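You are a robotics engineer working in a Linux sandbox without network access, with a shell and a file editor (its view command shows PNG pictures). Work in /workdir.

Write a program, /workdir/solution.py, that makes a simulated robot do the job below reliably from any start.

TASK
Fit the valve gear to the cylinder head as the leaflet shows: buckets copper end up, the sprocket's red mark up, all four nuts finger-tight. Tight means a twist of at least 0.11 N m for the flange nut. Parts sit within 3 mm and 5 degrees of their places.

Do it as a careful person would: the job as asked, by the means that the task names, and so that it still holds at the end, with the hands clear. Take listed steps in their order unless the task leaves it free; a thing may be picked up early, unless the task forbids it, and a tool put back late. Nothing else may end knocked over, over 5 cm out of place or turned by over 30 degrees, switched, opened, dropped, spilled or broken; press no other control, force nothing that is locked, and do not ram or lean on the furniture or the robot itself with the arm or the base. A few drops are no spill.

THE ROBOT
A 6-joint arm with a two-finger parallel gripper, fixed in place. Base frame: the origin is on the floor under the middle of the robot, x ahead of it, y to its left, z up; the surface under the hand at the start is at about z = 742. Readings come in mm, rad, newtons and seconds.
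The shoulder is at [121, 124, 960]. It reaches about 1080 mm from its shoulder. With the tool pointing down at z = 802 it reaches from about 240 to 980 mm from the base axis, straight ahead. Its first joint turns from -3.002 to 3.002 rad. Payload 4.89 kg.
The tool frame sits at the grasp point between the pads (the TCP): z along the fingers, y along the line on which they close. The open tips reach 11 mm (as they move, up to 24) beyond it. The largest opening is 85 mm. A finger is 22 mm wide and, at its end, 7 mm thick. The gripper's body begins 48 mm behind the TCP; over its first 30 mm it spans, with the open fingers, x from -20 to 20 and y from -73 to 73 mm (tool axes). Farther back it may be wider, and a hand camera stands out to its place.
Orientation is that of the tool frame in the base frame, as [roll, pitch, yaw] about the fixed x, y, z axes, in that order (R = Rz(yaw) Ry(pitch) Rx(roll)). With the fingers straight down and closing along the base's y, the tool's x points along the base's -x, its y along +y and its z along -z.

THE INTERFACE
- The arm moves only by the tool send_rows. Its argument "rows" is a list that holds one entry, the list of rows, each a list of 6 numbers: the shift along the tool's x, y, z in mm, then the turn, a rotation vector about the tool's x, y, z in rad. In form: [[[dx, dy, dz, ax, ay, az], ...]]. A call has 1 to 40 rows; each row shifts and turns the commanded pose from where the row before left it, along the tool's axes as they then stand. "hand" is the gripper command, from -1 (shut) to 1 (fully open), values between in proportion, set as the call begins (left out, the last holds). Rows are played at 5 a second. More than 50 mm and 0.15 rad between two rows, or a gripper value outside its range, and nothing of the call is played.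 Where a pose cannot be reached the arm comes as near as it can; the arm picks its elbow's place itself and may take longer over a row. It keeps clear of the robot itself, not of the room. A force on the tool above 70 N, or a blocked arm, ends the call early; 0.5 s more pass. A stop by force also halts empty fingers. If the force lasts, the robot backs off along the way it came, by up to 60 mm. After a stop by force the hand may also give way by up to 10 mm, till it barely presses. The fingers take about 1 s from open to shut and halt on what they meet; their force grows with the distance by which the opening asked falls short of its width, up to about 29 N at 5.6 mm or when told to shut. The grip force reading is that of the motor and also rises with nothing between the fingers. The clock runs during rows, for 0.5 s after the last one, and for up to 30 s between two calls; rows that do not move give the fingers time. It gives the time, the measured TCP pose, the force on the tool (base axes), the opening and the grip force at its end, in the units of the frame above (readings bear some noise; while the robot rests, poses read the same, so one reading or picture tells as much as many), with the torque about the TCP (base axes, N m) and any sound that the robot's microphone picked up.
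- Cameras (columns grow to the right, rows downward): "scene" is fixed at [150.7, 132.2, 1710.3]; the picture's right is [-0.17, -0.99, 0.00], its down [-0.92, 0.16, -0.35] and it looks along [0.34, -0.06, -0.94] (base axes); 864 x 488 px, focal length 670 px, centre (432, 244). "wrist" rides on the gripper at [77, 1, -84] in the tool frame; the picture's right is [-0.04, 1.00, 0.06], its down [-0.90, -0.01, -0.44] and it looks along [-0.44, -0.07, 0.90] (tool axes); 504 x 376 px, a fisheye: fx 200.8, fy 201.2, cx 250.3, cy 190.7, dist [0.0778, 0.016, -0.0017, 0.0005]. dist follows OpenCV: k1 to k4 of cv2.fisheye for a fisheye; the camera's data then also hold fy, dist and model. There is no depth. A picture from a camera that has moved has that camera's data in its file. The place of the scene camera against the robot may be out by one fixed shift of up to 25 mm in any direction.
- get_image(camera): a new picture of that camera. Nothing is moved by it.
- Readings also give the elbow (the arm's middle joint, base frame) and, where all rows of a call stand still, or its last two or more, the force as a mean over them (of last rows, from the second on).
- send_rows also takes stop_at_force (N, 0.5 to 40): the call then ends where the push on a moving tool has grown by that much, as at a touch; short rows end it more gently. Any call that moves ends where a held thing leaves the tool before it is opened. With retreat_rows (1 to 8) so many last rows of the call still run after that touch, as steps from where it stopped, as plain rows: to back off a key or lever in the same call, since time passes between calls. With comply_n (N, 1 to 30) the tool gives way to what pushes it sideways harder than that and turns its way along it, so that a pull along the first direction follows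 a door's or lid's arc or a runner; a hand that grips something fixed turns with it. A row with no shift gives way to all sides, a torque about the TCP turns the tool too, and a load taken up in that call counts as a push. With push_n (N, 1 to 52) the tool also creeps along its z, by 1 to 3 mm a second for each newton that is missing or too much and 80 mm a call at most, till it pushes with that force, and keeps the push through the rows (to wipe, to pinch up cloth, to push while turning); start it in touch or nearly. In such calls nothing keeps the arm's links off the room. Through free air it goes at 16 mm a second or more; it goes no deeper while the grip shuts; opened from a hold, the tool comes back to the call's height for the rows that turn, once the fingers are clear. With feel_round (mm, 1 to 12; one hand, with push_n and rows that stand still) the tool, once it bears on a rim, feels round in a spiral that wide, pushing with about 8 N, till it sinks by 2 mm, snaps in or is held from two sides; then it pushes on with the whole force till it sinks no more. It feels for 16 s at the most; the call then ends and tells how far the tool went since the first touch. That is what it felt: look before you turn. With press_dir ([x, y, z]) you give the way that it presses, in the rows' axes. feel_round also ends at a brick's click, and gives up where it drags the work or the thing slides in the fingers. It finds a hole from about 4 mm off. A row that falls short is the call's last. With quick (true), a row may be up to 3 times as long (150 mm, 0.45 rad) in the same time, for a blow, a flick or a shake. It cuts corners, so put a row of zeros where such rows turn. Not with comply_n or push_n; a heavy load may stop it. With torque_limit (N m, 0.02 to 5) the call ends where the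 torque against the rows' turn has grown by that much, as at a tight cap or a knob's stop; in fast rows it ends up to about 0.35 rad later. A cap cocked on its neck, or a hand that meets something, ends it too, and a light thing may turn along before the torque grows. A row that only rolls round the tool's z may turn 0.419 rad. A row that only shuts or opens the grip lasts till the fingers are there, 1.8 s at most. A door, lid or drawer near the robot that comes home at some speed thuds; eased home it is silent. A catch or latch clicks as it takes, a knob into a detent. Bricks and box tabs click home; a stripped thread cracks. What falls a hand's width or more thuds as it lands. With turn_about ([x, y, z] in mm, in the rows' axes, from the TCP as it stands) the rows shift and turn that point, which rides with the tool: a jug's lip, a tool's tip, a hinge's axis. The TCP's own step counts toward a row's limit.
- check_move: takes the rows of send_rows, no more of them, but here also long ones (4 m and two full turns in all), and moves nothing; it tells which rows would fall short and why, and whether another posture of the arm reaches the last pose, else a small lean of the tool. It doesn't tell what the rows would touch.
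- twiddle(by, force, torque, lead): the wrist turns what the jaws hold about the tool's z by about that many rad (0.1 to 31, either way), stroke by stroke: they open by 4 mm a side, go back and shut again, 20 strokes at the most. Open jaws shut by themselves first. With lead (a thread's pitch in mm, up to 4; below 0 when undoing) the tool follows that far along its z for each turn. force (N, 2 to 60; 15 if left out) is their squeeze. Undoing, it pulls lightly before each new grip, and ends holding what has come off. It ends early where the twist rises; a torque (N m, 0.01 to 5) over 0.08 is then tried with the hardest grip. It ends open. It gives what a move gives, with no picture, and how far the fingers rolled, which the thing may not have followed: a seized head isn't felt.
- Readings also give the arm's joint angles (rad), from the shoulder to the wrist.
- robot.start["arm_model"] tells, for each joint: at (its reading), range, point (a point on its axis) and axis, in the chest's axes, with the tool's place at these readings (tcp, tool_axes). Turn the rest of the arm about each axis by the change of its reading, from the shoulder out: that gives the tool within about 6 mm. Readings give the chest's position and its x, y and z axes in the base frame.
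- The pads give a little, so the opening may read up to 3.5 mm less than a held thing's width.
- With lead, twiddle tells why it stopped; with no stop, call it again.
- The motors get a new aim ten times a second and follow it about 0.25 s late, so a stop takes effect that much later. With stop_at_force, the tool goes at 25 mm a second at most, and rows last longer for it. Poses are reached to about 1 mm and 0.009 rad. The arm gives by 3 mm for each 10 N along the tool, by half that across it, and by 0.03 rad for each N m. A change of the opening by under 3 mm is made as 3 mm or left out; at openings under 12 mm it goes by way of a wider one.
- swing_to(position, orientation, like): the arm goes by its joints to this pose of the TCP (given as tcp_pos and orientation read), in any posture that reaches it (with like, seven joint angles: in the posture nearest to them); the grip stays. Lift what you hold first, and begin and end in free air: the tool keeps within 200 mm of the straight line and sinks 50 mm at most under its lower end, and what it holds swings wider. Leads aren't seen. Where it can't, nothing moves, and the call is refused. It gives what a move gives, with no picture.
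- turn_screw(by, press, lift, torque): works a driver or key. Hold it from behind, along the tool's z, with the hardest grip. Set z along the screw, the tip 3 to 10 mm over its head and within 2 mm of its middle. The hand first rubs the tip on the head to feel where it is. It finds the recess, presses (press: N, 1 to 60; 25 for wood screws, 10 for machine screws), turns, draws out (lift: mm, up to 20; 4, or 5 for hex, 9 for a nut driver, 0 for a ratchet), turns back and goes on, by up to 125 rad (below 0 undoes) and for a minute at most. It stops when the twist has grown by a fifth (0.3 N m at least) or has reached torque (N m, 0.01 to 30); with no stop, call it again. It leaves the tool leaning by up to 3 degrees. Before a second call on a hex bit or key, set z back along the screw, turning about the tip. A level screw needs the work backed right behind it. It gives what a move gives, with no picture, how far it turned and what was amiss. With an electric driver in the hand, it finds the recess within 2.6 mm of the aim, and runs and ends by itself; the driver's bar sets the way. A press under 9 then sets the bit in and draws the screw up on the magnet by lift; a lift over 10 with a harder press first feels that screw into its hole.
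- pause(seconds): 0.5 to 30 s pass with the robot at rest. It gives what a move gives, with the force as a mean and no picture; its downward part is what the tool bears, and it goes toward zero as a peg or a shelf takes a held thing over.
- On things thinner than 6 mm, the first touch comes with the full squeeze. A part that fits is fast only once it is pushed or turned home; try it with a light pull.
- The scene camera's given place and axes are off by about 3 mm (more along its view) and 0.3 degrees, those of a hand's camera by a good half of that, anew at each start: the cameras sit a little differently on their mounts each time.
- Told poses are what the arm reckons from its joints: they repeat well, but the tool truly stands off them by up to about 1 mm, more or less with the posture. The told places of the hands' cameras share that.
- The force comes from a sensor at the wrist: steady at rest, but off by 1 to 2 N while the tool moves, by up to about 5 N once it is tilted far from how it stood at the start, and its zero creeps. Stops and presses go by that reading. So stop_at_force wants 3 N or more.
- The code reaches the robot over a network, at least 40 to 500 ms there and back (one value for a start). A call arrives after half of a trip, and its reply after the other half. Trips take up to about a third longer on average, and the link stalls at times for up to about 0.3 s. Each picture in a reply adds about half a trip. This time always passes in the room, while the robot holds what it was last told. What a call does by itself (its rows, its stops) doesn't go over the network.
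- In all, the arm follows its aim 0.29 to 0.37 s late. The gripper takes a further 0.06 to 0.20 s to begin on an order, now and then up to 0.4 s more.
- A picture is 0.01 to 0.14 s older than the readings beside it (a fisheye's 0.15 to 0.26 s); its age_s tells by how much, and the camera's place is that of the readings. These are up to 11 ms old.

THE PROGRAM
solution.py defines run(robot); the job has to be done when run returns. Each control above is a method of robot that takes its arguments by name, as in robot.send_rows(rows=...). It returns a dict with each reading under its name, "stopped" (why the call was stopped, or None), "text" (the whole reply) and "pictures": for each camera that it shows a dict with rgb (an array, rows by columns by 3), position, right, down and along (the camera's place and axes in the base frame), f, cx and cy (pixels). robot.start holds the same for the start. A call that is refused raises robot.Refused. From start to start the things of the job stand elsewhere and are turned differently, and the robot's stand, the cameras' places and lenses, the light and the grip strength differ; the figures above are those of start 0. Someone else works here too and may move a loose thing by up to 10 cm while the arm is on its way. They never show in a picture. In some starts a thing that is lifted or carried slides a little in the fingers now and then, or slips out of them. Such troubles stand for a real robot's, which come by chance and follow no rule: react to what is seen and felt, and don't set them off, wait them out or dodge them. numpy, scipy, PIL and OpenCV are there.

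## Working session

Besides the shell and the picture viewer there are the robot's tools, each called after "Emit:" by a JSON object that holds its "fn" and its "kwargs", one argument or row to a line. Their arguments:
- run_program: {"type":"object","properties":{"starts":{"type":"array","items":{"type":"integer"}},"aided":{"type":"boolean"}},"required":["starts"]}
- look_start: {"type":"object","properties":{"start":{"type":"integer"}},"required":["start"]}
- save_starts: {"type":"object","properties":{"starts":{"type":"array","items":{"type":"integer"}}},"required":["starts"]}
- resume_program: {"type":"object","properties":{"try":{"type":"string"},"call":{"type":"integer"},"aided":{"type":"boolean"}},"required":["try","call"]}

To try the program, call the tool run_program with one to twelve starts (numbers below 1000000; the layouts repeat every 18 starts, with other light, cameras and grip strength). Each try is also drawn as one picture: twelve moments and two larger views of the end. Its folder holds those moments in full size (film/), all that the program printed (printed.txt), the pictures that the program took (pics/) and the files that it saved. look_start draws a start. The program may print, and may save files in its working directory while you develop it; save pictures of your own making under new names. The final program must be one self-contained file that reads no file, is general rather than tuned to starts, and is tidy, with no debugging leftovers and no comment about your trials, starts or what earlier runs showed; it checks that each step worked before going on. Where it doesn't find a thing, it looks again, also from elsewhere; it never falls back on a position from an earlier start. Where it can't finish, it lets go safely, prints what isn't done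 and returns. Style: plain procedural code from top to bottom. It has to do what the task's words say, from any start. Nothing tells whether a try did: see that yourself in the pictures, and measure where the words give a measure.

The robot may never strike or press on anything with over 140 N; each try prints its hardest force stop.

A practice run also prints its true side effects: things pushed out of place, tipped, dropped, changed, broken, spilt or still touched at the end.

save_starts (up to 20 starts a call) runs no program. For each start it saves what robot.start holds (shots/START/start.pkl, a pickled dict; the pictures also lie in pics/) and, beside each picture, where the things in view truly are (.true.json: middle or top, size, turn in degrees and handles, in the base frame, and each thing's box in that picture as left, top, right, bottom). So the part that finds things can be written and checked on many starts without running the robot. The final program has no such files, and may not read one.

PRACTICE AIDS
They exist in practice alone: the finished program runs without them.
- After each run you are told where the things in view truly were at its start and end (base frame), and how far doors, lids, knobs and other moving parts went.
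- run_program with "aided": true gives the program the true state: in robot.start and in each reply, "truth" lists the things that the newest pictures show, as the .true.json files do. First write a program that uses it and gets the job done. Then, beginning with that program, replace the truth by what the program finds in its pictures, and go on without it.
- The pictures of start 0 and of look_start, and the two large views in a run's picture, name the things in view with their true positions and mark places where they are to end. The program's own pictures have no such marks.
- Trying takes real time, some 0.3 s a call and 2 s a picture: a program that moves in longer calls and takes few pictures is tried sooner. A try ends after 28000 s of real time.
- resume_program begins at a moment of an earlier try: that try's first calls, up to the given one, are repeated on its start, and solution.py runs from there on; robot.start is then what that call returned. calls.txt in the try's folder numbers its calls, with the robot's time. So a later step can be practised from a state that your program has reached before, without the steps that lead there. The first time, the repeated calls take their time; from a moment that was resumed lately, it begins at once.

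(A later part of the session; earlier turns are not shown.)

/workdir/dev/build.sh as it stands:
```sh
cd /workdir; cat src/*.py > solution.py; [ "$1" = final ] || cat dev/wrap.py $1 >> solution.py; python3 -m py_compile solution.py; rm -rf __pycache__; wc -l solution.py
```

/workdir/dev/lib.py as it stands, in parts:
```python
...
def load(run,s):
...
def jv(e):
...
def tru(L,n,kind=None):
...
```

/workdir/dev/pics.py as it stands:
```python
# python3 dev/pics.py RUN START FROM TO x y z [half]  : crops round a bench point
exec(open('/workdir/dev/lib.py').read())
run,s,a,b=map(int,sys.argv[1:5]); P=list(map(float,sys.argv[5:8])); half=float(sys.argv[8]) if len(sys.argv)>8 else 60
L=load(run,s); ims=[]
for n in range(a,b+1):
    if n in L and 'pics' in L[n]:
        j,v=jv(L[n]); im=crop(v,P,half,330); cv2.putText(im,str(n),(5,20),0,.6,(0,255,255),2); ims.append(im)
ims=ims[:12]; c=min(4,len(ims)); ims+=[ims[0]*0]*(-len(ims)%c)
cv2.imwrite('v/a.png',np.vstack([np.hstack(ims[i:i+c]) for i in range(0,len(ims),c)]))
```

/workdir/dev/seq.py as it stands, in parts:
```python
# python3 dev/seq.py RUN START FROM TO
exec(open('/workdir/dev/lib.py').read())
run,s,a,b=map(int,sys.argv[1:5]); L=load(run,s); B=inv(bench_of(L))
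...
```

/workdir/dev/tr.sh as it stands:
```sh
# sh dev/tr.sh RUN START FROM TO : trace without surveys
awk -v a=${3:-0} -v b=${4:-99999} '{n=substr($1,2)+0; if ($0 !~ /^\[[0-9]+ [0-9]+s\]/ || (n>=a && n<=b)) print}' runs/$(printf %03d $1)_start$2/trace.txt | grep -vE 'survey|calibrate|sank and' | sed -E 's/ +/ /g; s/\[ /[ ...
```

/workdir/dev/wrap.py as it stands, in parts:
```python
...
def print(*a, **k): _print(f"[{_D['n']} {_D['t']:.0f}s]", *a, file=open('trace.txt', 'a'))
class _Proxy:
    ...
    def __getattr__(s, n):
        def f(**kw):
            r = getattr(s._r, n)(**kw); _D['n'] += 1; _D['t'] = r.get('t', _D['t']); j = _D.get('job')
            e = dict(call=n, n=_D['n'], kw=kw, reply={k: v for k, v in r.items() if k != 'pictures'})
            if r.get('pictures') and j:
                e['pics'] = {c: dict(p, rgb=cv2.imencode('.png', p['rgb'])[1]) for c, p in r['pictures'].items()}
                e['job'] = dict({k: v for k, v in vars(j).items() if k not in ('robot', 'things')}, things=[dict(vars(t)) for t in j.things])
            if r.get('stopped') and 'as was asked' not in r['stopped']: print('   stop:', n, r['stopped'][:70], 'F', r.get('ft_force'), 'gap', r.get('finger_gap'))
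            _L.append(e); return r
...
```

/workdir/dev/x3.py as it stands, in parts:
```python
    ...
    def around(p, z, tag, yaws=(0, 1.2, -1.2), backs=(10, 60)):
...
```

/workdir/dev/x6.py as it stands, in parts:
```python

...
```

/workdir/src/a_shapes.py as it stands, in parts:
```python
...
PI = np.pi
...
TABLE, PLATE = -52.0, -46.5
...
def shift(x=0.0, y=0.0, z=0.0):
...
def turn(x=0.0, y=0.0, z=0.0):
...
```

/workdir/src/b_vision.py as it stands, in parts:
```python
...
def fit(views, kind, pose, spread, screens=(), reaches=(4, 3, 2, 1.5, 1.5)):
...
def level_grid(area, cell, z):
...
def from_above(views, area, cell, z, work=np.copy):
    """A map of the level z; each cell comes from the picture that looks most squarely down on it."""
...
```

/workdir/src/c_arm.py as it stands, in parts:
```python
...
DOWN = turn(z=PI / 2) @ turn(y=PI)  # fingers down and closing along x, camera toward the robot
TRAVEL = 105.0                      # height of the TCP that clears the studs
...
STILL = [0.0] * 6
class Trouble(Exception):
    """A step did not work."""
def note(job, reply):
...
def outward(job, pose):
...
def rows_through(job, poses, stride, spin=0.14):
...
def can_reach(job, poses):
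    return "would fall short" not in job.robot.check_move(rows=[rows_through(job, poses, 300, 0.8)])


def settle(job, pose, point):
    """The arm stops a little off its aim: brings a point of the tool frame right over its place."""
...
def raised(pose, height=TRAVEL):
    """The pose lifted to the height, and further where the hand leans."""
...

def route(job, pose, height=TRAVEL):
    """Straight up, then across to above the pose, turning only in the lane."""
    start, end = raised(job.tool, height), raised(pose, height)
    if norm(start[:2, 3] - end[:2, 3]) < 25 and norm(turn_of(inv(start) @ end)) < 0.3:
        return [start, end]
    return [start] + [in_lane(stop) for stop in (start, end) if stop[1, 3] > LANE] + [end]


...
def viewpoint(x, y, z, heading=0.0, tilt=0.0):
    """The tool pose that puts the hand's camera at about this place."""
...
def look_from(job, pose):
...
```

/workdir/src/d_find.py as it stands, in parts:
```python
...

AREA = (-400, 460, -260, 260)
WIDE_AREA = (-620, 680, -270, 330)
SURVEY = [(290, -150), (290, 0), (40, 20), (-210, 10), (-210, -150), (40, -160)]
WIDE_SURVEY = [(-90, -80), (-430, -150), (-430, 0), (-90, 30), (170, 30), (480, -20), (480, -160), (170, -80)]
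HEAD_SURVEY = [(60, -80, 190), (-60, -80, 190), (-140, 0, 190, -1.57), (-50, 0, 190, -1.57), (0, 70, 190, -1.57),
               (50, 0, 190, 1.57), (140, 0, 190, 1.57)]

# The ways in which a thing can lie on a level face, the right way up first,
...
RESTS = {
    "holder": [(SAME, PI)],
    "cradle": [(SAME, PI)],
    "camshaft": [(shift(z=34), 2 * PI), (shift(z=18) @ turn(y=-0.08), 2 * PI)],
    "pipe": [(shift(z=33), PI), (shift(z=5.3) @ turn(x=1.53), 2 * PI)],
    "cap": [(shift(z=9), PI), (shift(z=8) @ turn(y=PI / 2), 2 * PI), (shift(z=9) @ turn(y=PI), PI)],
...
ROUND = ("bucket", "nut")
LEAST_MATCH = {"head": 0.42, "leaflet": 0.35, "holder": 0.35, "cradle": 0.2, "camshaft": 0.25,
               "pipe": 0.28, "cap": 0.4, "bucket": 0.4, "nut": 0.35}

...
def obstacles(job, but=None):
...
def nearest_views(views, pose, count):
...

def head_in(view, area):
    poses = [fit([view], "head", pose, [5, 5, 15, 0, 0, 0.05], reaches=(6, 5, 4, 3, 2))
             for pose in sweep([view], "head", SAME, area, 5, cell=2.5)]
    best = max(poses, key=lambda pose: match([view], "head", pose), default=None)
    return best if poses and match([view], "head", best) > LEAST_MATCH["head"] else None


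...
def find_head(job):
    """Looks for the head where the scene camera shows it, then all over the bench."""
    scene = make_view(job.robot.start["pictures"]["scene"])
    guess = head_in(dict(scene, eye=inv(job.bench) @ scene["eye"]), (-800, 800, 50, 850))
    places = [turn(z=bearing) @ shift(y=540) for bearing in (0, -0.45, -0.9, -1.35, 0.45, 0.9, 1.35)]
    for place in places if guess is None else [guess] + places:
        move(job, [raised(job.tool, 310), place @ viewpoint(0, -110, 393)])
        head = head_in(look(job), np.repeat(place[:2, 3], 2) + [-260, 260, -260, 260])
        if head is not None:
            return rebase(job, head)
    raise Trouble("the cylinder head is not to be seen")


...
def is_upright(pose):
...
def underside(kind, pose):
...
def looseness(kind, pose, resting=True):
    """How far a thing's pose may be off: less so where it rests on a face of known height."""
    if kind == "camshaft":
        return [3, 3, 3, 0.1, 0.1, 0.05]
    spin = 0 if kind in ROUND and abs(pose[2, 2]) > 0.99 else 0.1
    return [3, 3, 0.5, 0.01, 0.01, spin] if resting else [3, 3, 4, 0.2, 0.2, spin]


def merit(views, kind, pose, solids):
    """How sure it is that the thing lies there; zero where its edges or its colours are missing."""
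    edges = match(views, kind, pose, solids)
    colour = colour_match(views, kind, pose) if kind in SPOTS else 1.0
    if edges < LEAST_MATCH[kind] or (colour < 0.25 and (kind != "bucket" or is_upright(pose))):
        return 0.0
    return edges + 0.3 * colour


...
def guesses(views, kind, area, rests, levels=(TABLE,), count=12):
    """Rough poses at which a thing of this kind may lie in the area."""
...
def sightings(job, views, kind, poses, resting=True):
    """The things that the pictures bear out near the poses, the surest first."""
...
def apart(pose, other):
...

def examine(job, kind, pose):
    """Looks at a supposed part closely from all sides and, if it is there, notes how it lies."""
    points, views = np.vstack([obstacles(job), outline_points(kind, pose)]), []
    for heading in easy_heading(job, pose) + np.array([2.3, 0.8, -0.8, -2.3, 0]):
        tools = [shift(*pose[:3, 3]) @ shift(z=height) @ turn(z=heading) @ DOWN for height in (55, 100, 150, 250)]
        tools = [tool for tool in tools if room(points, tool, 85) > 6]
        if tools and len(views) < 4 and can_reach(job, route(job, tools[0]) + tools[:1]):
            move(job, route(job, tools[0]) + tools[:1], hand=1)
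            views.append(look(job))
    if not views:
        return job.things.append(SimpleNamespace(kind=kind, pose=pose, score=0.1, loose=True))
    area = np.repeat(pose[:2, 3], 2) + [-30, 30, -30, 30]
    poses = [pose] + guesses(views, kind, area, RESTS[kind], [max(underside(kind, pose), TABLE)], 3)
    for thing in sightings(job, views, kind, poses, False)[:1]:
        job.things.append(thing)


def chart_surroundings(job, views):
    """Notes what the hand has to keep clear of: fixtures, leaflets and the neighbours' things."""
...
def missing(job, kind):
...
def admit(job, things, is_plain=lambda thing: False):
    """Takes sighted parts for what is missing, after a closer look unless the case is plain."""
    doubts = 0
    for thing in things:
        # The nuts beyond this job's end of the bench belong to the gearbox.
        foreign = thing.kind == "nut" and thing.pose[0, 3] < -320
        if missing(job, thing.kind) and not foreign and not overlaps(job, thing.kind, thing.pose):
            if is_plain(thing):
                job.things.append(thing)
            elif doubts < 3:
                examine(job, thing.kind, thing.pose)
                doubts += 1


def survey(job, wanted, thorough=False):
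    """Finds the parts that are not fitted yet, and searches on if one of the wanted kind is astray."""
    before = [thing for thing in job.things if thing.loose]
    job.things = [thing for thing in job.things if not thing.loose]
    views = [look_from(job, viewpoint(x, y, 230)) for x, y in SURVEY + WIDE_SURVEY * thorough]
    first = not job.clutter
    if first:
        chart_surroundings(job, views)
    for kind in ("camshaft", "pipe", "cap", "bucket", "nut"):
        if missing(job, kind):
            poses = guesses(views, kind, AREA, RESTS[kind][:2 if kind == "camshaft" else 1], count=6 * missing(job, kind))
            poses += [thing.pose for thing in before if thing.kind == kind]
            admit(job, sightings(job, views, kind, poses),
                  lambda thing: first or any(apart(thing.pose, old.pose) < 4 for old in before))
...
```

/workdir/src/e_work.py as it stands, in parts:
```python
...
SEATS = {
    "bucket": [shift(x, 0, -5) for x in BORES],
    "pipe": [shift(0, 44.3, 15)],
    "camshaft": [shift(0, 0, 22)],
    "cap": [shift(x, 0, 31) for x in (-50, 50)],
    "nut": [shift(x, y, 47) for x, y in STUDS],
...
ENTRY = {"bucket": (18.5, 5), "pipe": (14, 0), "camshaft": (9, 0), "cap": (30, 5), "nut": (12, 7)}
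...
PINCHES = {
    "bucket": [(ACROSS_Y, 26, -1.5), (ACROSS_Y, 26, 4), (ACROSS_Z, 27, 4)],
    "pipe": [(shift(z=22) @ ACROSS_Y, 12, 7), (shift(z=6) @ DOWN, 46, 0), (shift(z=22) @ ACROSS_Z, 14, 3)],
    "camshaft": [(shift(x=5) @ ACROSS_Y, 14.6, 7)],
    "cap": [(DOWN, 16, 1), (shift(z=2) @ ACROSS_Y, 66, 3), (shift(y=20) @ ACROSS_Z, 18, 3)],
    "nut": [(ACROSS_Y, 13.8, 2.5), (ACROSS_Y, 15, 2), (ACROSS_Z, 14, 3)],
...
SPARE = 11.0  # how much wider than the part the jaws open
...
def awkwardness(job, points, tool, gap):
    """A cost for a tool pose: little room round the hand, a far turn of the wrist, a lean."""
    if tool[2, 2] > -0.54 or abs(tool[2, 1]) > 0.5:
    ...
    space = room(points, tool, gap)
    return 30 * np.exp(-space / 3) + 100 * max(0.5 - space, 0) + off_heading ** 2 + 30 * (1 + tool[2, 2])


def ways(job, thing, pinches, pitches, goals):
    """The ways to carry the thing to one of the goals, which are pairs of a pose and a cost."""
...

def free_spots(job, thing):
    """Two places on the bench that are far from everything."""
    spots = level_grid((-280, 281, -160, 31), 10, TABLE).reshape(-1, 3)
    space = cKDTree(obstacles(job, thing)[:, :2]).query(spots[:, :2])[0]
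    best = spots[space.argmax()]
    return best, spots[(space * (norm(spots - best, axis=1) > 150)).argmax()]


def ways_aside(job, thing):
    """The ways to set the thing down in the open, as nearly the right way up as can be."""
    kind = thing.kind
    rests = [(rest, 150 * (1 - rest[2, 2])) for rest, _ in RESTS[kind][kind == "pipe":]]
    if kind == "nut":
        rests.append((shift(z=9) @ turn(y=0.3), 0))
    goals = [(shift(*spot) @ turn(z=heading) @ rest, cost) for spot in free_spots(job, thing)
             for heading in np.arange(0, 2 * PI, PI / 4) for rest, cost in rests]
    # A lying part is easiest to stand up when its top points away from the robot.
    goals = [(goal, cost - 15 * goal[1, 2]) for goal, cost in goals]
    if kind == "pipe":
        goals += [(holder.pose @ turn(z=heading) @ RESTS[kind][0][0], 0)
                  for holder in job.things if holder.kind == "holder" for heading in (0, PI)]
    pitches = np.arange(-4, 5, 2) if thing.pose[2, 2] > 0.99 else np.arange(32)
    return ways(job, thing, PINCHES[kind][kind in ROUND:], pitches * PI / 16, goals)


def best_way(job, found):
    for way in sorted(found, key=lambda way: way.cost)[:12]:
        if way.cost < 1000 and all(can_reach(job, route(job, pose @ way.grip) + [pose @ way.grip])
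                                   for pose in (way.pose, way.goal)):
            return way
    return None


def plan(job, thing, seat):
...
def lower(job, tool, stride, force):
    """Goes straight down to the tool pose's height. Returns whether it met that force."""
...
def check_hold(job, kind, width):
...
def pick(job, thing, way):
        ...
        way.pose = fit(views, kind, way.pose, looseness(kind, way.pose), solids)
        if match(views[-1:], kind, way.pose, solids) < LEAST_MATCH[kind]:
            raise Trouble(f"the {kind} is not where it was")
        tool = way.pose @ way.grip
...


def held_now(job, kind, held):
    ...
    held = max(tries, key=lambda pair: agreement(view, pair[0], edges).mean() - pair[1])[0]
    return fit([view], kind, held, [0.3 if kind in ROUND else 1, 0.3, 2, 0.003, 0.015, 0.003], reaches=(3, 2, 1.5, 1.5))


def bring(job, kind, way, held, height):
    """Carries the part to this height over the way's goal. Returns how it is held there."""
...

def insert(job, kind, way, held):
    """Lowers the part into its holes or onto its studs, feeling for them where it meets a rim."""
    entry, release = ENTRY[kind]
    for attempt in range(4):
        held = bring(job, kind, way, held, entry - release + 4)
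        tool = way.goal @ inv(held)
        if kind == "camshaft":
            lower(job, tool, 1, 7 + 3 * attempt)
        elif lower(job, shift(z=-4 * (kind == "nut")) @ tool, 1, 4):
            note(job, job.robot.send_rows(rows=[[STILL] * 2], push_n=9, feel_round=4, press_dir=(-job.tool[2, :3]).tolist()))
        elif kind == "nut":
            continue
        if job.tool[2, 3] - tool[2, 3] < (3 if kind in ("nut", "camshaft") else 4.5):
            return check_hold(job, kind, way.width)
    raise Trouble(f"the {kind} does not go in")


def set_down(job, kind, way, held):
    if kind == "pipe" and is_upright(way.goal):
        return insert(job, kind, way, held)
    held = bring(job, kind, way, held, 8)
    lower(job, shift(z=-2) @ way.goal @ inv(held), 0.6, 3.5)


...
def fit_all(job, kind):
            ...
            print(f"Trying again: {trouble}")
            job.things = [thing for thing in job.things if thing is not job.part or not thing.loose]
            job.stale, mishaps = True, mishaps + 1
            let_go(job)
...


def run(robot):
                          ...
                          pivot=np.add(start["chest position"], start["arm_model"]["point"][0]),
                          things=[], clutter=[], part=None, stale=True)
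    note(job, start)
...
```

View /workdir/v/a.png

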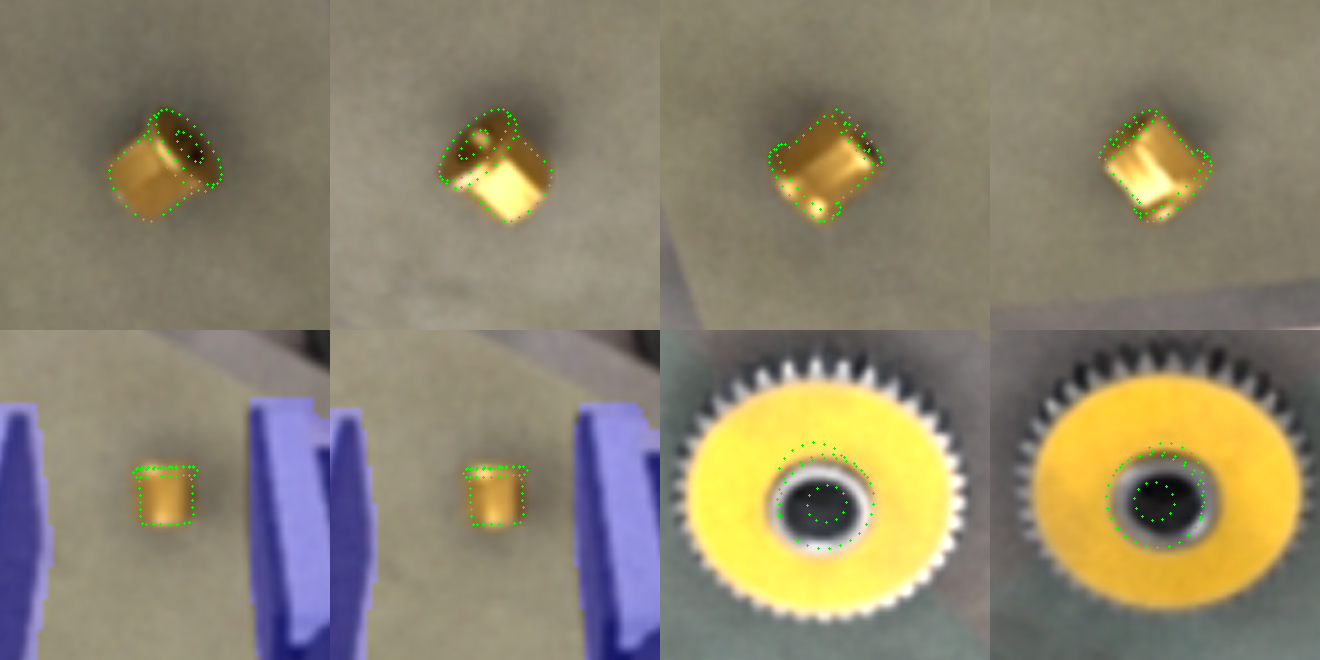

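```bash
cd /workdir && sh dev/tr.sh 14 2 492 521; python3 dev/seq.py 14 2 517 521 | cut -c1-150; grep -h 'survey' runs/014_start2/trace.txt | sed -n 7,8p | cut -c1-400; python3 - <<'EOF'
p='src/d_find.py'; s=open(p).read()
s=s.replace('''AREA = (-400, 460, -260, 260)
WIDE_AREA = (-620, 680, -270, 330)
SURVEY = [(290, -150), (290, 0), (40, 20), (-210, 10), (-210, -150), (40, -160)]
WIDE_SURVEY = [(-90, -80), (-430, -150), (-430, 0), (-90, 30), (170, 30), (480, -20), (480, -160), (170, -80)]
HEAD_SURVEY = [(60, -80, 190), (-60, -80, 190), (-140, 0, 190, -1.57), (-50, 0, 190, -1.57), (0, 70, 190, -1.57),
               (50, 0, 190, 1.57), (140, 0, 190, 1.57)]
''','''AREA = (-420, 460, -260, 260)
WIDE_AREA = (-560, 480, -260, 300)
# Places for the camera: x, y and the hand's heading.
SURVEY = [(40, -160, 0), (290, -150, 0), (290, 0, 0), (230, 100, 1.5), (50, 100, 1.5), (-130, 100, 1.5),
          (40, 10, 0), (-230, 10, 0), (-230, -150, 0)]
SECOND_SURVEY = [(-420, -150, 0), (-420, 0, 0), (-280, 90, -1.5), (-40, 110, -1.5), (150, 110, -1.5),
                 (420, -20, 0), (400, -150, 0), (170, -90, 0), (-90, -90, 0)]
HEAD_SURVEY = [(60, -80, 0), (-60, -80, 0), (-140, 0, -1.5), (-50, 0, -1.5), (50, 0, 1.5), (140, 0, 1.5)]
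''')
s=s.replace('"camshaft": 0.25,','"camshaft": 0.33,')
s=s.replace('''    if edges < LEAST_MATCH[kind] or (colour < 0.25 and (kind != "bucket" or is_upright(pose))):
        return 0.0
''','''    colour_shows = kind in ("nut", "pipe") or (kind == "bucket" and is_upright(pose))
    if edges < LEAST_MATCH[kind] or (colour_shows and colour < 0.25) or underside(kind, pose) < TABLE - 5:
        return 0.0
''')
s=s.replace('''    if not views:
        return job.things.append(SimpleNamespace(kind=kind, pose=pose, score=0.1, loose=True))
    area = np.repeat(pose[:2, 3], 2) + [-30, 30, -30, 30]
    poses = [pose] + guesses(views, kind, area, RESTS[kind], [max(underside(kind, pose), TABLE)], 3)
    for thing in sightings(job, views, kind, poses, False)[:1]:
        job.things.append(thing)
''','''    if views:
        poses = [pose] + guesses(views, kind, around(pose[:2, 3], 20), RESTS[kind], [max(underside(kind, pose), TABLE)], 6)
        job.things += [thing for thing in sightings(job, views, kind, poses, False) if apart(thing.pose, pose) < 25][:1]
''')
s=s.replace("np.repeat(place[:2, 3], 2) + [-260, 260, -260, 260]","around(place[:2, 3], 260)")
s=s.replace('''def head_in(view, area):''','''def around(spot, reach):
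    return np.repeat(spot[:2], 2) + np.array([-1, 1, -1, 1]) * reach


def head_in(view, area):''')
s=s.replace("thing.pose[0, 3] < -320","thing.pose[0, 3] < -290")
old=s[s.index('def survey('):]
new='''def changed_spots(job, views):
    """The places where the bench looks different from how it did at first, the plainest first."""
    then, now = [np.log(cv2.GaussianBlur(from_above(some, WIDE_AREA, 3, TABLE + 8), (0, 0), 0.8) + 20)
                 for some in (job.first_views, views[:len(SURVEY)])]
    change = cv2.GaussianBlur(abs(now - then - cv2.blur(now - then, (31, 31))).max(2), (0, 0), 2)
    peaks = (change == cv2.dilate(change, np.ones((11, 11)))) & (change > 0.08)
    return level_grid(WIDE_AREA, 3, TABLE)[peaks][np.argsort(-change[peaks])][:40]


def survey(job, wanted, thorough=False):
    """Finds the parts that are not fitted yet, and searches on if one of the wanted kind has fallen."""
    before = [thing for thing in job.things if thing.loose]
    views = [look_from(job, viewpoint(x, y, 230, heading)) for x, y, heading in SURVEY + SECOND_SURVEY * thorough]
    job.things = [thing for thing in job.things if not thing.loose]
    first = not job.first_views
    if first:
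        job.first_views = views[:len(SURVEY)]
        chart_surroundings(job, views)
    for kind in ("camshaft", "pipe", "cap", "bucket", "nut"):
        if missing(job, kind):
            poses = guesses(views, kind, AREA, RESTS[kind][:2 if kind == "camshaft" else 1], count=10 * len(SEATS[kind]))
            poses += [thing.pose for thing in before if thing.kind == kind]
            admit(job, sightings(job, views, kind, poses),
                  lambda thing: first or any(is_unmoved(thing, old) for old in before if old is not job.part))
    if missing(job, wanted):
        close = [look_from(job, viewpoint(x, y, 190, heading)) for x, y, heading in HEAD_SURVEY]
        cocked = [(shift(z=10) @ turn(y=0.5), 2 * PI)] * (wanted in ROUND)
        poses = [seat @ turn(y=over) for seat in SEATS[wanted] for over in (0, PI)]
        poses += guesses(close, wanted, (-110, 110, -60, 60), RESTS[wanted] + cocked, (0, 8.5, 22, 40), 6)
        for spot in changed_spots(job, views):
            poses += guesses(nearest_views(views, shift(*spot), 4), wanted, around(spot, 25), RESTS[wanted], count=4)
        admit(job, sightings(job, views + close, wanted, poses, False))


'''
s=s.replace(old,new)
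s=s.replace('''def examine(job''','''def is_unmoved(thing, old):
    return apart(thing.pose, old.pose) < 4 and thing.pose[:3, 2] @ old.pose[:3, 2] > 0.9


def examine(job''')
open(p,'w').write(s)

p='src/c_arm.py'; s=open(p).read()
s=s.replace('''def route(job, pose, height=TRAVEL):
    """Straight up, then across to above the pose, turning only in the lane."""
    start, end = raised(job.tool, height), raised(pose, height)
''','''def route(start, end, height=TRAVEL):
    """Straight up, then across to above the end, turning only in the lane."""
    start, end = raised(start, height), raised(end, height)
''')
s=s.replace("rows=[rows_through(job, poses, 300, 0.8)])","rows=[rows_through(job, poses, 120, 0.45)[:40]])")
open(p,'w').write(s)
p='src/d_find.py'; s=open(p).read(); s=s.replace("route(job, tools[0])","route(job.tool, tools[0])"); open(p,'w').write(s)

p='src/e_work.py'; s=open(p).read()
s=s.replace("(shift(z=6) @ DOWN, 46, 0)","(shift(z=-5) @ DOWN, 46, 0)")
s=s.replace('''        if way.cost < 1000 and all(can_reach(job, route(job, pose @ way.grip) + [pose @ way.grip])
                                   for pose in (way.pose, way.goal)):
            return way
''','''        take, give = way.pose @ way.grip, way.goal @ way.grip
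        if way.cost < 1000 and can_reach(job, route(job.tool, take) + [take] + route(take, give) + [give]):
            return way
''')
s=s.replace("route(job, ","route(job.tool, ")
old=s[s.index('def free_spots'):s.index('def best_way')]
new='''def free_spots(job, thing):
    """Three places on the bench that are far from everything and from one another."""
    spots = level_grid((-270, 251, -140, 21), 10, TABLE).reshape(-1, 3)
    space, chosen = cKDTree(obstacles(job, thing)[:, :2]).query(spots[:, :2])[0], []
    for _ in range(3):
        chosen.append(spots[space.argmax()])
        space[norm(spots - chosen[-1], axis=1) < 100] = 0
    return chosen


def righting_cost(job, points, pose, gap):
    """How awkward it will be to take a lying part aslant from its top end, so as to stand it up."""
    if abs(pose[2, 2]) > 0.5:
        return 0
    tool = shift(*pose[:3, 3]) @ turn(z=np.arctan2(-pose[0, 2], pose[1, 2])) @ turn(x=-0.7) @ DOWN @ shift(z=-22)
    return min(100, *[awkwardness(job, points, tool @ turn(z=flip), gap) for flip in (0, PI)])


def ways_aside(job, thing):
    """The ways to set the thing down in the open, as nearly the right way up as can be."""
    kind, points = thing.kind, obstacles(job, thing)
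    rests = [rest for rest, _ in RESTS[kind][kind == "pipe":]] + [shift(z=9) @ turn(y=0.3)] * (kind == "nut")
    poses = [shift(*spot) @ turn(z=heading) @ rest
             for spot in free_spots(job, thing) for heading in np.arange(0, 2 * PI, PI / 4) for rest in rests]
    if kind == "pipe":
        poses += [holder.pose @ turn(z=heading) @ RESTS[kind][0][0]
                  for holder in job.things if holder.kind == "holder" for heading in (0, PI)]
    goals = [(pose, 150 * (1 - pose[2, 2]) + righting_cost(job, points, pose, PINCHES[kind][1][1] + SPARE)) for pose in poses]
    pitches = np.arange(-4, 5, 2) if thing.pose[2, 2] > 0.99 else np.arange(32)
    return ways(job, thing, PINCHES[kind][kind in ROUND:], pitches * PI / 16, goals)


'''
s=s.replace(old,new)
s=s.replace('''    return 30 * np.exp(-space / 3) + 100 * max(0.5 - space, 0) + off_heading ** 2 + 30 * (1 + tool[2, 2])
''','''    crowding = max(330 - norm(outward(job, tool @ shift(z=-300))), 0)
    return 30 * np.exp(-space / 3) + 100 * max(0.5 - space, 0) + off_heading ** 2 + 30 * (1 + tool[2, 2]) + crowding
''')
s=s.replace("""little room round the hand, a far turn of the wrist, a lean.""","""little room round the hand, a far turn, a lean, the wrist near the robot.""")
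s=s.replace("solids) < LEAST_MATCH[kind]:\n            raise Trouble(f\"the {kind} is not where","solids) < LEAST_MATCH[kind] * (1 if is_upright(way.pose) else 0.5):\n            raise Trouble(f\"the {kind} is not where")
old=s[s.index('def insert'):s.index('def set_down')]
new='''def insert(job, kind, way, held):
    """Lowers the part into its holes or onto its studs, feeling for them where it meets a rim."""
    entry, release = ENTRY[kind]
    # A camshaft that is rolled far stands on its lobes, a little above its seat.
    leeway = 3 + 2.5 * (not is_upright(way.goal)) if kind in ("nut", "camshaft") else 4.5
    for attempt in range(5):
        held = bring(job, kind, way, held, entry - release + 4)
        tool = way.goal @ inv(held)
        if kind == "camshaft":
            lower(job, tool, 1, 7 + 2 * attempt)
        elif way.width != PINCHES[kind][0][1]:
            settle(job, shift(y=0.8 * (0, 1, -1, 2, -2)[attempt]) @ tool, (0, 0, 20))
            lower(job, tool, 1, 3.5)
        elif lower(job, shift(z=-4 * (kind == "nut")) @ tool, 1, 4):
            note(job, job.robot.send_rows(rows=[[STILL] * 2], push_n=9, feel_round=4, press_dir=(-job.tool[2, :3]).tolist()))
        elif kind == "nut":
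            continue
        if job.tool[2, 3] - tool[2, 3] < leeway:
            return check_hold(job, kind, way.width)
    raise Trouble(f"the {kind} does not go in")


'''
s=s.replace(old,new)
s=s.replace('''    return fit([view], kind, held, [0.3 if kind in ROUND else 1, 0.3, 2, 0.003, 0.015, 0.003], reaches=(3, 2, 1.5, 1.5))
''','''    # Held across its two legs, the pipe can also turn askew.
    askew = 0.04 if kind == "pipe" and job.gap > 30 else 0.003
    return fit([view], kind, held, [0.3 if kind in ROUND else 1, 0.3, 2, askew, 0.015, askew], reaches=(3, 2, 1.5, 1.5))
''')
s=s.replace('''            job.things = [thing for thing in job.things if thing is not job.part or not thing.loose]
''','')
s=s.replace("things=[], clutter=[], part=None","things=[], clutter=[], first_views=[], part=None")
open(p,'w').write(s)
p='dev/wrap.py'; s=open(p).read(); s=s.replace("('robot', 'things')","('robot', 'things', 'first_views')"); open(p,'w').write(s)
EOF
cat > dev/t15.py <<'EOF'
exec(open('/workdir/dev/lib.py').read())
import warnings; warnings.simplefilter('ignore')
SURVEY=SURVEY[:6]
cases=[(14,12,218,'bucket'),(13,14,63,'bucket'),(13,14,166,'bucket'),(14,16,43,'bucket'),(14,10,47,'bucket'),(14,2,46,'bucket'),(14,14,46,'bucket'),(14,26,174,'pipe'),(14,26,224,'pipe'),(14,10,240,'pipe'),(14,10,372,'pipe'),(14,14,232,'pipe'),(14,14,483,'nut'),(14,2,467,'cap'),(14,26,482,'camshaft'),(14,2,375,'camshaft')]
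for run,s,n,kind in cases[int(sys.argv[1])::2]:
    L=load(run,s); E=[e for e in L.values() if 'pics' in e]; F=[e for e in E if e['n']>n][:6]
    job,_=jv(F[-1]); job.things=[t for t in job.things if not t.loose]; job.first_views=[jv(e)[1] for e in E[8:14]]; V=[jv(e)[1] for e in F]
    t0=time.time(); S=changed_spots(job,V); poses=[]
    for spot in S: poses+=guesses(nearest_views(V,shift(*spot),4),kind,around(spot,25),RESTS[kind],count=4)
    t1=time.time(); R=sightings(job,V,kind,poses,False)
    T=[t for e in F for t in tru(L,e['n'],kind) if t[3]>20]; T=list({tuple(t[1]):t for t in T}.values())
    print(run,s,kind,len(S),f'{t1-t0:.0f}+{time.time()-t1:.0f}s',[(t[1].round(),t[3],[i for i,p in enumerate(S) if norm(p[:2]-t[1][:2])<30]) for t in T],'->',[(t.pose[:3,3].round(),round(np.degrees(np.arccos(t.pose[2,2]))),round(t.score,2)) for t in R[:3]])
EOF
(python3 dev/t15.py 0 > /tmp/o0 2>&1 & python3 dev/t15.py 1 > /tmp/o1 2>&1; wait); cat /tmp/o0 /tmp/o1 | sed 's/array//g;s/np.float64//g;s/[()]//g;s/\.,/,/g;s/  */ /g'
```

```text
[492] examine nut [264.8 -19.8 -45.3] [0 -0.1 0] -> [267.4 12 -45.4] [-1.1 0 0] 1.03
[492] examine TRUE [264.3 -20 -44.7] 0
[494] plan cap direct True cost 18 w 16 take [-1.8 131.3 -19.8 0 0 -1.2] give [-50 0 59 0 0 0] room 15.0
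[503] pick cap at [-1.7 131 -43] held [0.14 0 22.81] gap 16.1
[505] held_now cap d [-0.32 -0.38 0.02] turn [0 -0.1 -0]
[511] press cap True 0.9
[514] plan cap direct True cost 19 w 16 take [262.6 -31.9 -20.3 0 0 -1.9] give [50 0 59 0 0 0] room 9.2
[521] Trying again: the fingers met something beside the cap
517 send 20 [262.5 -32.5  15.2] lean [2 3] F [ 0.9  0.  -0.3] g 26.9 cap [262.7 -30.2 -41.7] 71 100
519 send 4 [261.9 -33.5   6.3] lean [2 3] F [ 0.5 -0.2 -0.2] g 26.9 cap [262.7 -30.2 -41.7] 71 100
520 send 1 [262.5 -32.5   6.3] lean [2 3] F [-0.  -0.4  0.3] g 26.9 cap [262.7 -30.2 -41.7] 71 100
521 send 18 [262.6 -31.5 -13.8] lean [2 3] F [1.  0.6 1.4] g 26.9 cap [262.7 -30.2 -41.7] 71 100
      Trying again: the fingers met something beside the cap
[547 1146s]    survey holder [-205. -145.  -52.] 1.0 0.89 | cradle [ -25. -155.  -52.] 1.0 0.64 | cap [263. -30. -43.] -0.2 0.97 | nut [268.  12. -46.] 1.0 0.88 | nut [143.  -9. -45.] 1.0 0.88 | nut [187.  73. -45.] 1.0 0.86
14 12 bucket 19 0+6s [[-253, -83, -40.], 90, [5]] -> [[-253, -85, -41.], 92, 0.56, [ 229, -277, -37.], 105, 0.54, [ 309, -257, -35.], 69, 0.51]
13 14 bucket 14 0+5s [[133, -28, -35.], 70, [1], [-71, 124, -38.], 90, [2]] -> [[134, -28, -36.], 73, 0.69, [-525, -258, -39.], 160, 0.48, [-71, 124, -39.], 90, 0.47]
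14 10 bucket 10 0+4s [[-291, 88, -38.], 90, [0]] -> [[-163, -80, -38.], 1, 1.01, [-298, 57, -37.], 1, 0.94, [-508, -256, -33.], 151, 0.6]
14 14 bucket 7 0+3s [[-214, -50, -38.], 90, [1]] -> [[-214, -50, -40.], 91, 0.74, [-514, -258, -38.], 71, 0.57]
14 26 pipe 14 1+4s [[-268, 26, -47.], 86, [6]] -> [[-269, 27, -46.], 89, 0.85]
14 10 pipe 40 2+14s [[-200, -166, -34.], 107, [3, 8]] -> []
14 14 nut 34 1+11s [[ 117, -199, -44.], 94, [7]] -> [[-20, 55, -42.], 100, 0.82, [ 119, -199, -46.], 91, 0.68]
14 26 camshaft 19 6+16s [[ -24, -154, -16.], 129, [8]] -> []
13 14 bucket 7 0+2s [[133, -28, -35.], 70, [0]] -> [[134, -28, -36.], 73, 0.7, [-514, -259, -40.], 109, 0.48]
14 16 bucket 20 0+7s [[-194, -31, -40.], 90, [1]] -> [[-193, -32, -40.], 89, 0.54, [ 447, -257, -39.], 109, 0.48, [-208, -258, -34.], 71, 0.46]
14 2 bucket 15 0+5s [[-209, -219, -38.], 90, [0]] -> [[ 316, -257, -36.], 75, 0.66, [-208, -219, -38.], 91, 0.55, [-110, -258, -37.], 109, 0.48]
14 26 pipe 14 1+4s [[-272, 6, -47.], 86, [6]] -> [[-271, 6, -47.], 82, 0.86]
14 10 pipe 36 2+12s [[-107, -123, -44.], 87, [5]] -> [[-107, -123, -43.], 92, 0.92]
14 14 pipe 19 1+5s [[-190, -111, -36.], 74, [3]] -> [[-188, -111, -36.], 76, 0.87]
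14 2 cap 31 2+13s [[263, -30, -42.], 100, [4]] -> [[-438, -255, -40.], 110, 0.98, [ 333, -254, -40.], 109, 0.94, [263, -30, -42.], 100, 0.93]
14 2 camshaft 29 8+24s [[ 133, -214, -40.], 45, [17]] -> []
```

```bash
cd /workdir && python3 - <<'EOF'
p='src/d_find.py'; s=open(p).read()
s=s.replace("AREA = (-420, 460, -260, 260)\nWIDE_AREA = (-560, 480, -260, 300)","AREA = (-420, 460, -242, 260)\nWIDE_AREA = (-560, 480, -242, 300)")
s=s.replace('"bucket": 0.4,','"bucket": 0.34,')
s=s.replace('''    if edges < LEAST_MATCH[kind] or (colour_shows and colour < 0.25) or underside(kind, pose) < TABLE - 5:
''','''    on_bench = pose[1, 3] > AREA[2] and underside(kind, pose) > TABLE - (20 if kind == "camshaft" else 5)
    if edges < LEAST_MATCH[kind] or (colour_shows and colour < 0.25) or not on_bench:
''')
s=s.replace("    return apart(thing.pose, old.pose) < 4 and","    return thing.kind == old.kind and apart(thing.pose, old.pose) < 4 and")
s=s.replace('''        job.things += [thing for thing in sightings(job, views, kind, poses, False) if apart(thing.pose, pose) < 25][:1]
''','''        job.things += [thing for thing in sightings(job, views, kind, poses, False)
                       if apart(thing.pose, pose) < 25 and thing.score > LEAST_MATCH[kind] + 0.15][:1]
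''')
s=s.replace("around(spot, 25), RESTS[wanted], count=4)","around(spot, 25), RESTS[wanted],\n                             (TABLE, TABLE + 11), 3)").replace("[:40]\n\n\ndef survey","[:24]\n\n\ndef survey")
s=s.replace("        return [3, 3, 3, 0.1, 0.1, 0.05]","        return [3, 3, 5, 0.1, 0.1, 0.05]")
open(p,'w').write(s)
p='dev/t15.py'; s=open(p).read()
s=s.replace("RESTS[kind],count=4)","RESTS[kind],(TABLE,TABLE+11),3)").replace("    t1=time.time(); R=sightings(job,V,kind,poses,False)","    t1=time.time(); R=sightings(job,V,kind,poses,False) if kind!='camshaft' else sightings(job,V,kind,guesses(V,kind,AREA,RESTS[kind],count=10))")
open(p,'w').write(s)
EOF
(python3 dev/t15.py 0 > /tmp/o0 2>&1 & python3 dev/t15.py 1 > /tmp/o1 2>&1; wait); cat /tmp/o0 /tmp/o1 | sed 's/array//g;s/np.float64//g;s/[()]//g;s/\.,/,/g;s/  */ /g'
```

```text
14 12 bucket 13 1+6s [[-253, -83, -40.], 90, [3]] -> [[-253, -85, -41.], 92, 0.57, [446, 257, -18.], 53, 0.53, [465, 237, -20.], 113, 0.39]
13 14 bucket 13 1+7s [[133, -28, -35.], 70, [1], [-71, 124, -38.], 90, [2]] -> [[134, -28, -36.], 73, 0.7, [-71, 124, -39.], 90, 0.47]
14 10 bucket 9 0+5s [[-291, 88, -38.], 90, [0]] -> [[-163, -80, -38.], 1, 1.01, [-298, 57, -37.], 1, 0.94, [-291, 87, -37.], 91, 0.48]
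14 14 bucket 6 0+3s [[-214, -50, -38.], 90, [0]] -> [[-214, -50, -40.], 91, 0.74]
14 26 pipe 14 1+6s [[-268, 26, -47.], 86, [6]] -> [[-269, 26, -47.], 84, 0.86]
14 10 pipe 24 2+10s [[-200, -166, -34.], 107, [3, 9]] -> [[-201, -164, -36.], 107, 0.75]
14 14 nut 24 1+9s [[ 117, -199, -44.], 94, [6]] -> [[-20, 55, -42.], 100, 0.82, [ 119, -199, -46.], 91, 0.68]
14 26 camshaft 19 8+3s [[ -24, -154, -16.], 129, [8]] -> [[ -36, -155, -16.], 128, 0.62]
13 14 bucket 7 0+4s [[133, -28, -35.], 70, [0]] -> [[134, -28, -36.], 73, 0.7]
14 16 bucket 10 0+6s [[-194, -31, -40.], 90, [1]] -> [[-193, -32, -40.], 89, 0.54]
14 2 bucket 6 0+2s [[-209, -219, -38.], 90, [0]] -> [[-208, -219, -38.], 88, 0.56, [-208, -218, -23.], 164, 0.39]
14 26 pipe 14 1+6s [[-272, 6, -47.], 86, [6]] -> [[-271, 7, -46.], 86, 0.86]
14 10 pipe 24 2+10s [[-107, -123, -44.], 87, [5]] -> [[-107, -123, -43.], 92, 0.92]
14 14 pipe 16 1+6s [[-190, -111, -36.], 74, [3]] -> [[-188, -111, -36.], 76, 0.88]
14 2 cap 23 2+11s [[263, -30, -42.], 100, [3]] -> [[263, -30, -42.], 100, 0.93]
14 2 camshaft 23 10+3s [[ 133, -214, -40.], 45, [14, 15]] -> [[ 140, -205, -40.], 90, 0.36]
```

```bash
cd /workdir && python3 dev/t13.py 2 2>&1 | sed 's/np.//g' | tail -12 | cut -c1-600; sh dev/build.sh
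```

```text
3 cap 2 [158.  -9. -43.] [-0.  0. -1.] c302 r15/20 w16 z-1.0 > c300 r20/20 w16 z-1.0 > c300 r20/20 w16 z-1.0 > c300 r20/20 w16 z-1.0 > c300 r20/20 w16 z-1.0 5s
3 cap 2 [186.  16. -43.] [-0.  0. -1.] c300 r20/20 w16 z-1.0 > c300 r20/20 w16 z-1.0 > c300 r20/20 w16 z-1.0 > c300 r20/20 w16 z-1.0 > c300 r20/20 w16 z-1.0 5s
26 pipe 1 [-249. -190.  -47.] [1.  0.1 0. ] c157 r7/20 w46 z0.0 > c151 r20/20 w46 z0.0 > c151 r20/20 w46 z0.0 > c151 r20/20 w46 z0.0 > c151 r20/20 w46 z0.0 5s
26 pipe 1 [-149. -101.  -47.] [0.9 0.4 0. ] c154 r11/20 w46 z0.0 > c151 r20/20 w46 z0.0 > c151 r20/20 w46 z0.0 > c151 r20/20 w46 z0.0 > c151 r20/20 w46 z0.0 5s
[(('bucket', 0, True_, 1), 11), (('bucket', 1, True_, 2), 5), (('bucket', 1, True_, 3), 2), (('bucket', 2, True_, 3), 6), (('cap', 0, True_, 1), 6), (('cap', 0, True_, 2), 2), (('cap', 1, True_, 2), 4), (('cap', 1, True_, 3), 5), (('cap', 2, False, 5), 2), (('cap', 2, True_, 3), 4), (('cap', 2, True_, 4), 1), (('nut', 0, True_, 1), 9), (('nut', 1, True_, 2), 5), (('nut', 1, True_, 3), 3), (('nut', 2, True_, 3), 5), (('nut', 2, True_, 4), 2), (('pipe', 1, False, 5), 2), (('pipe', 1, True_, 2), 10), (('pipe', 1, True_, 3), 12)]
1279 solution.py
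```

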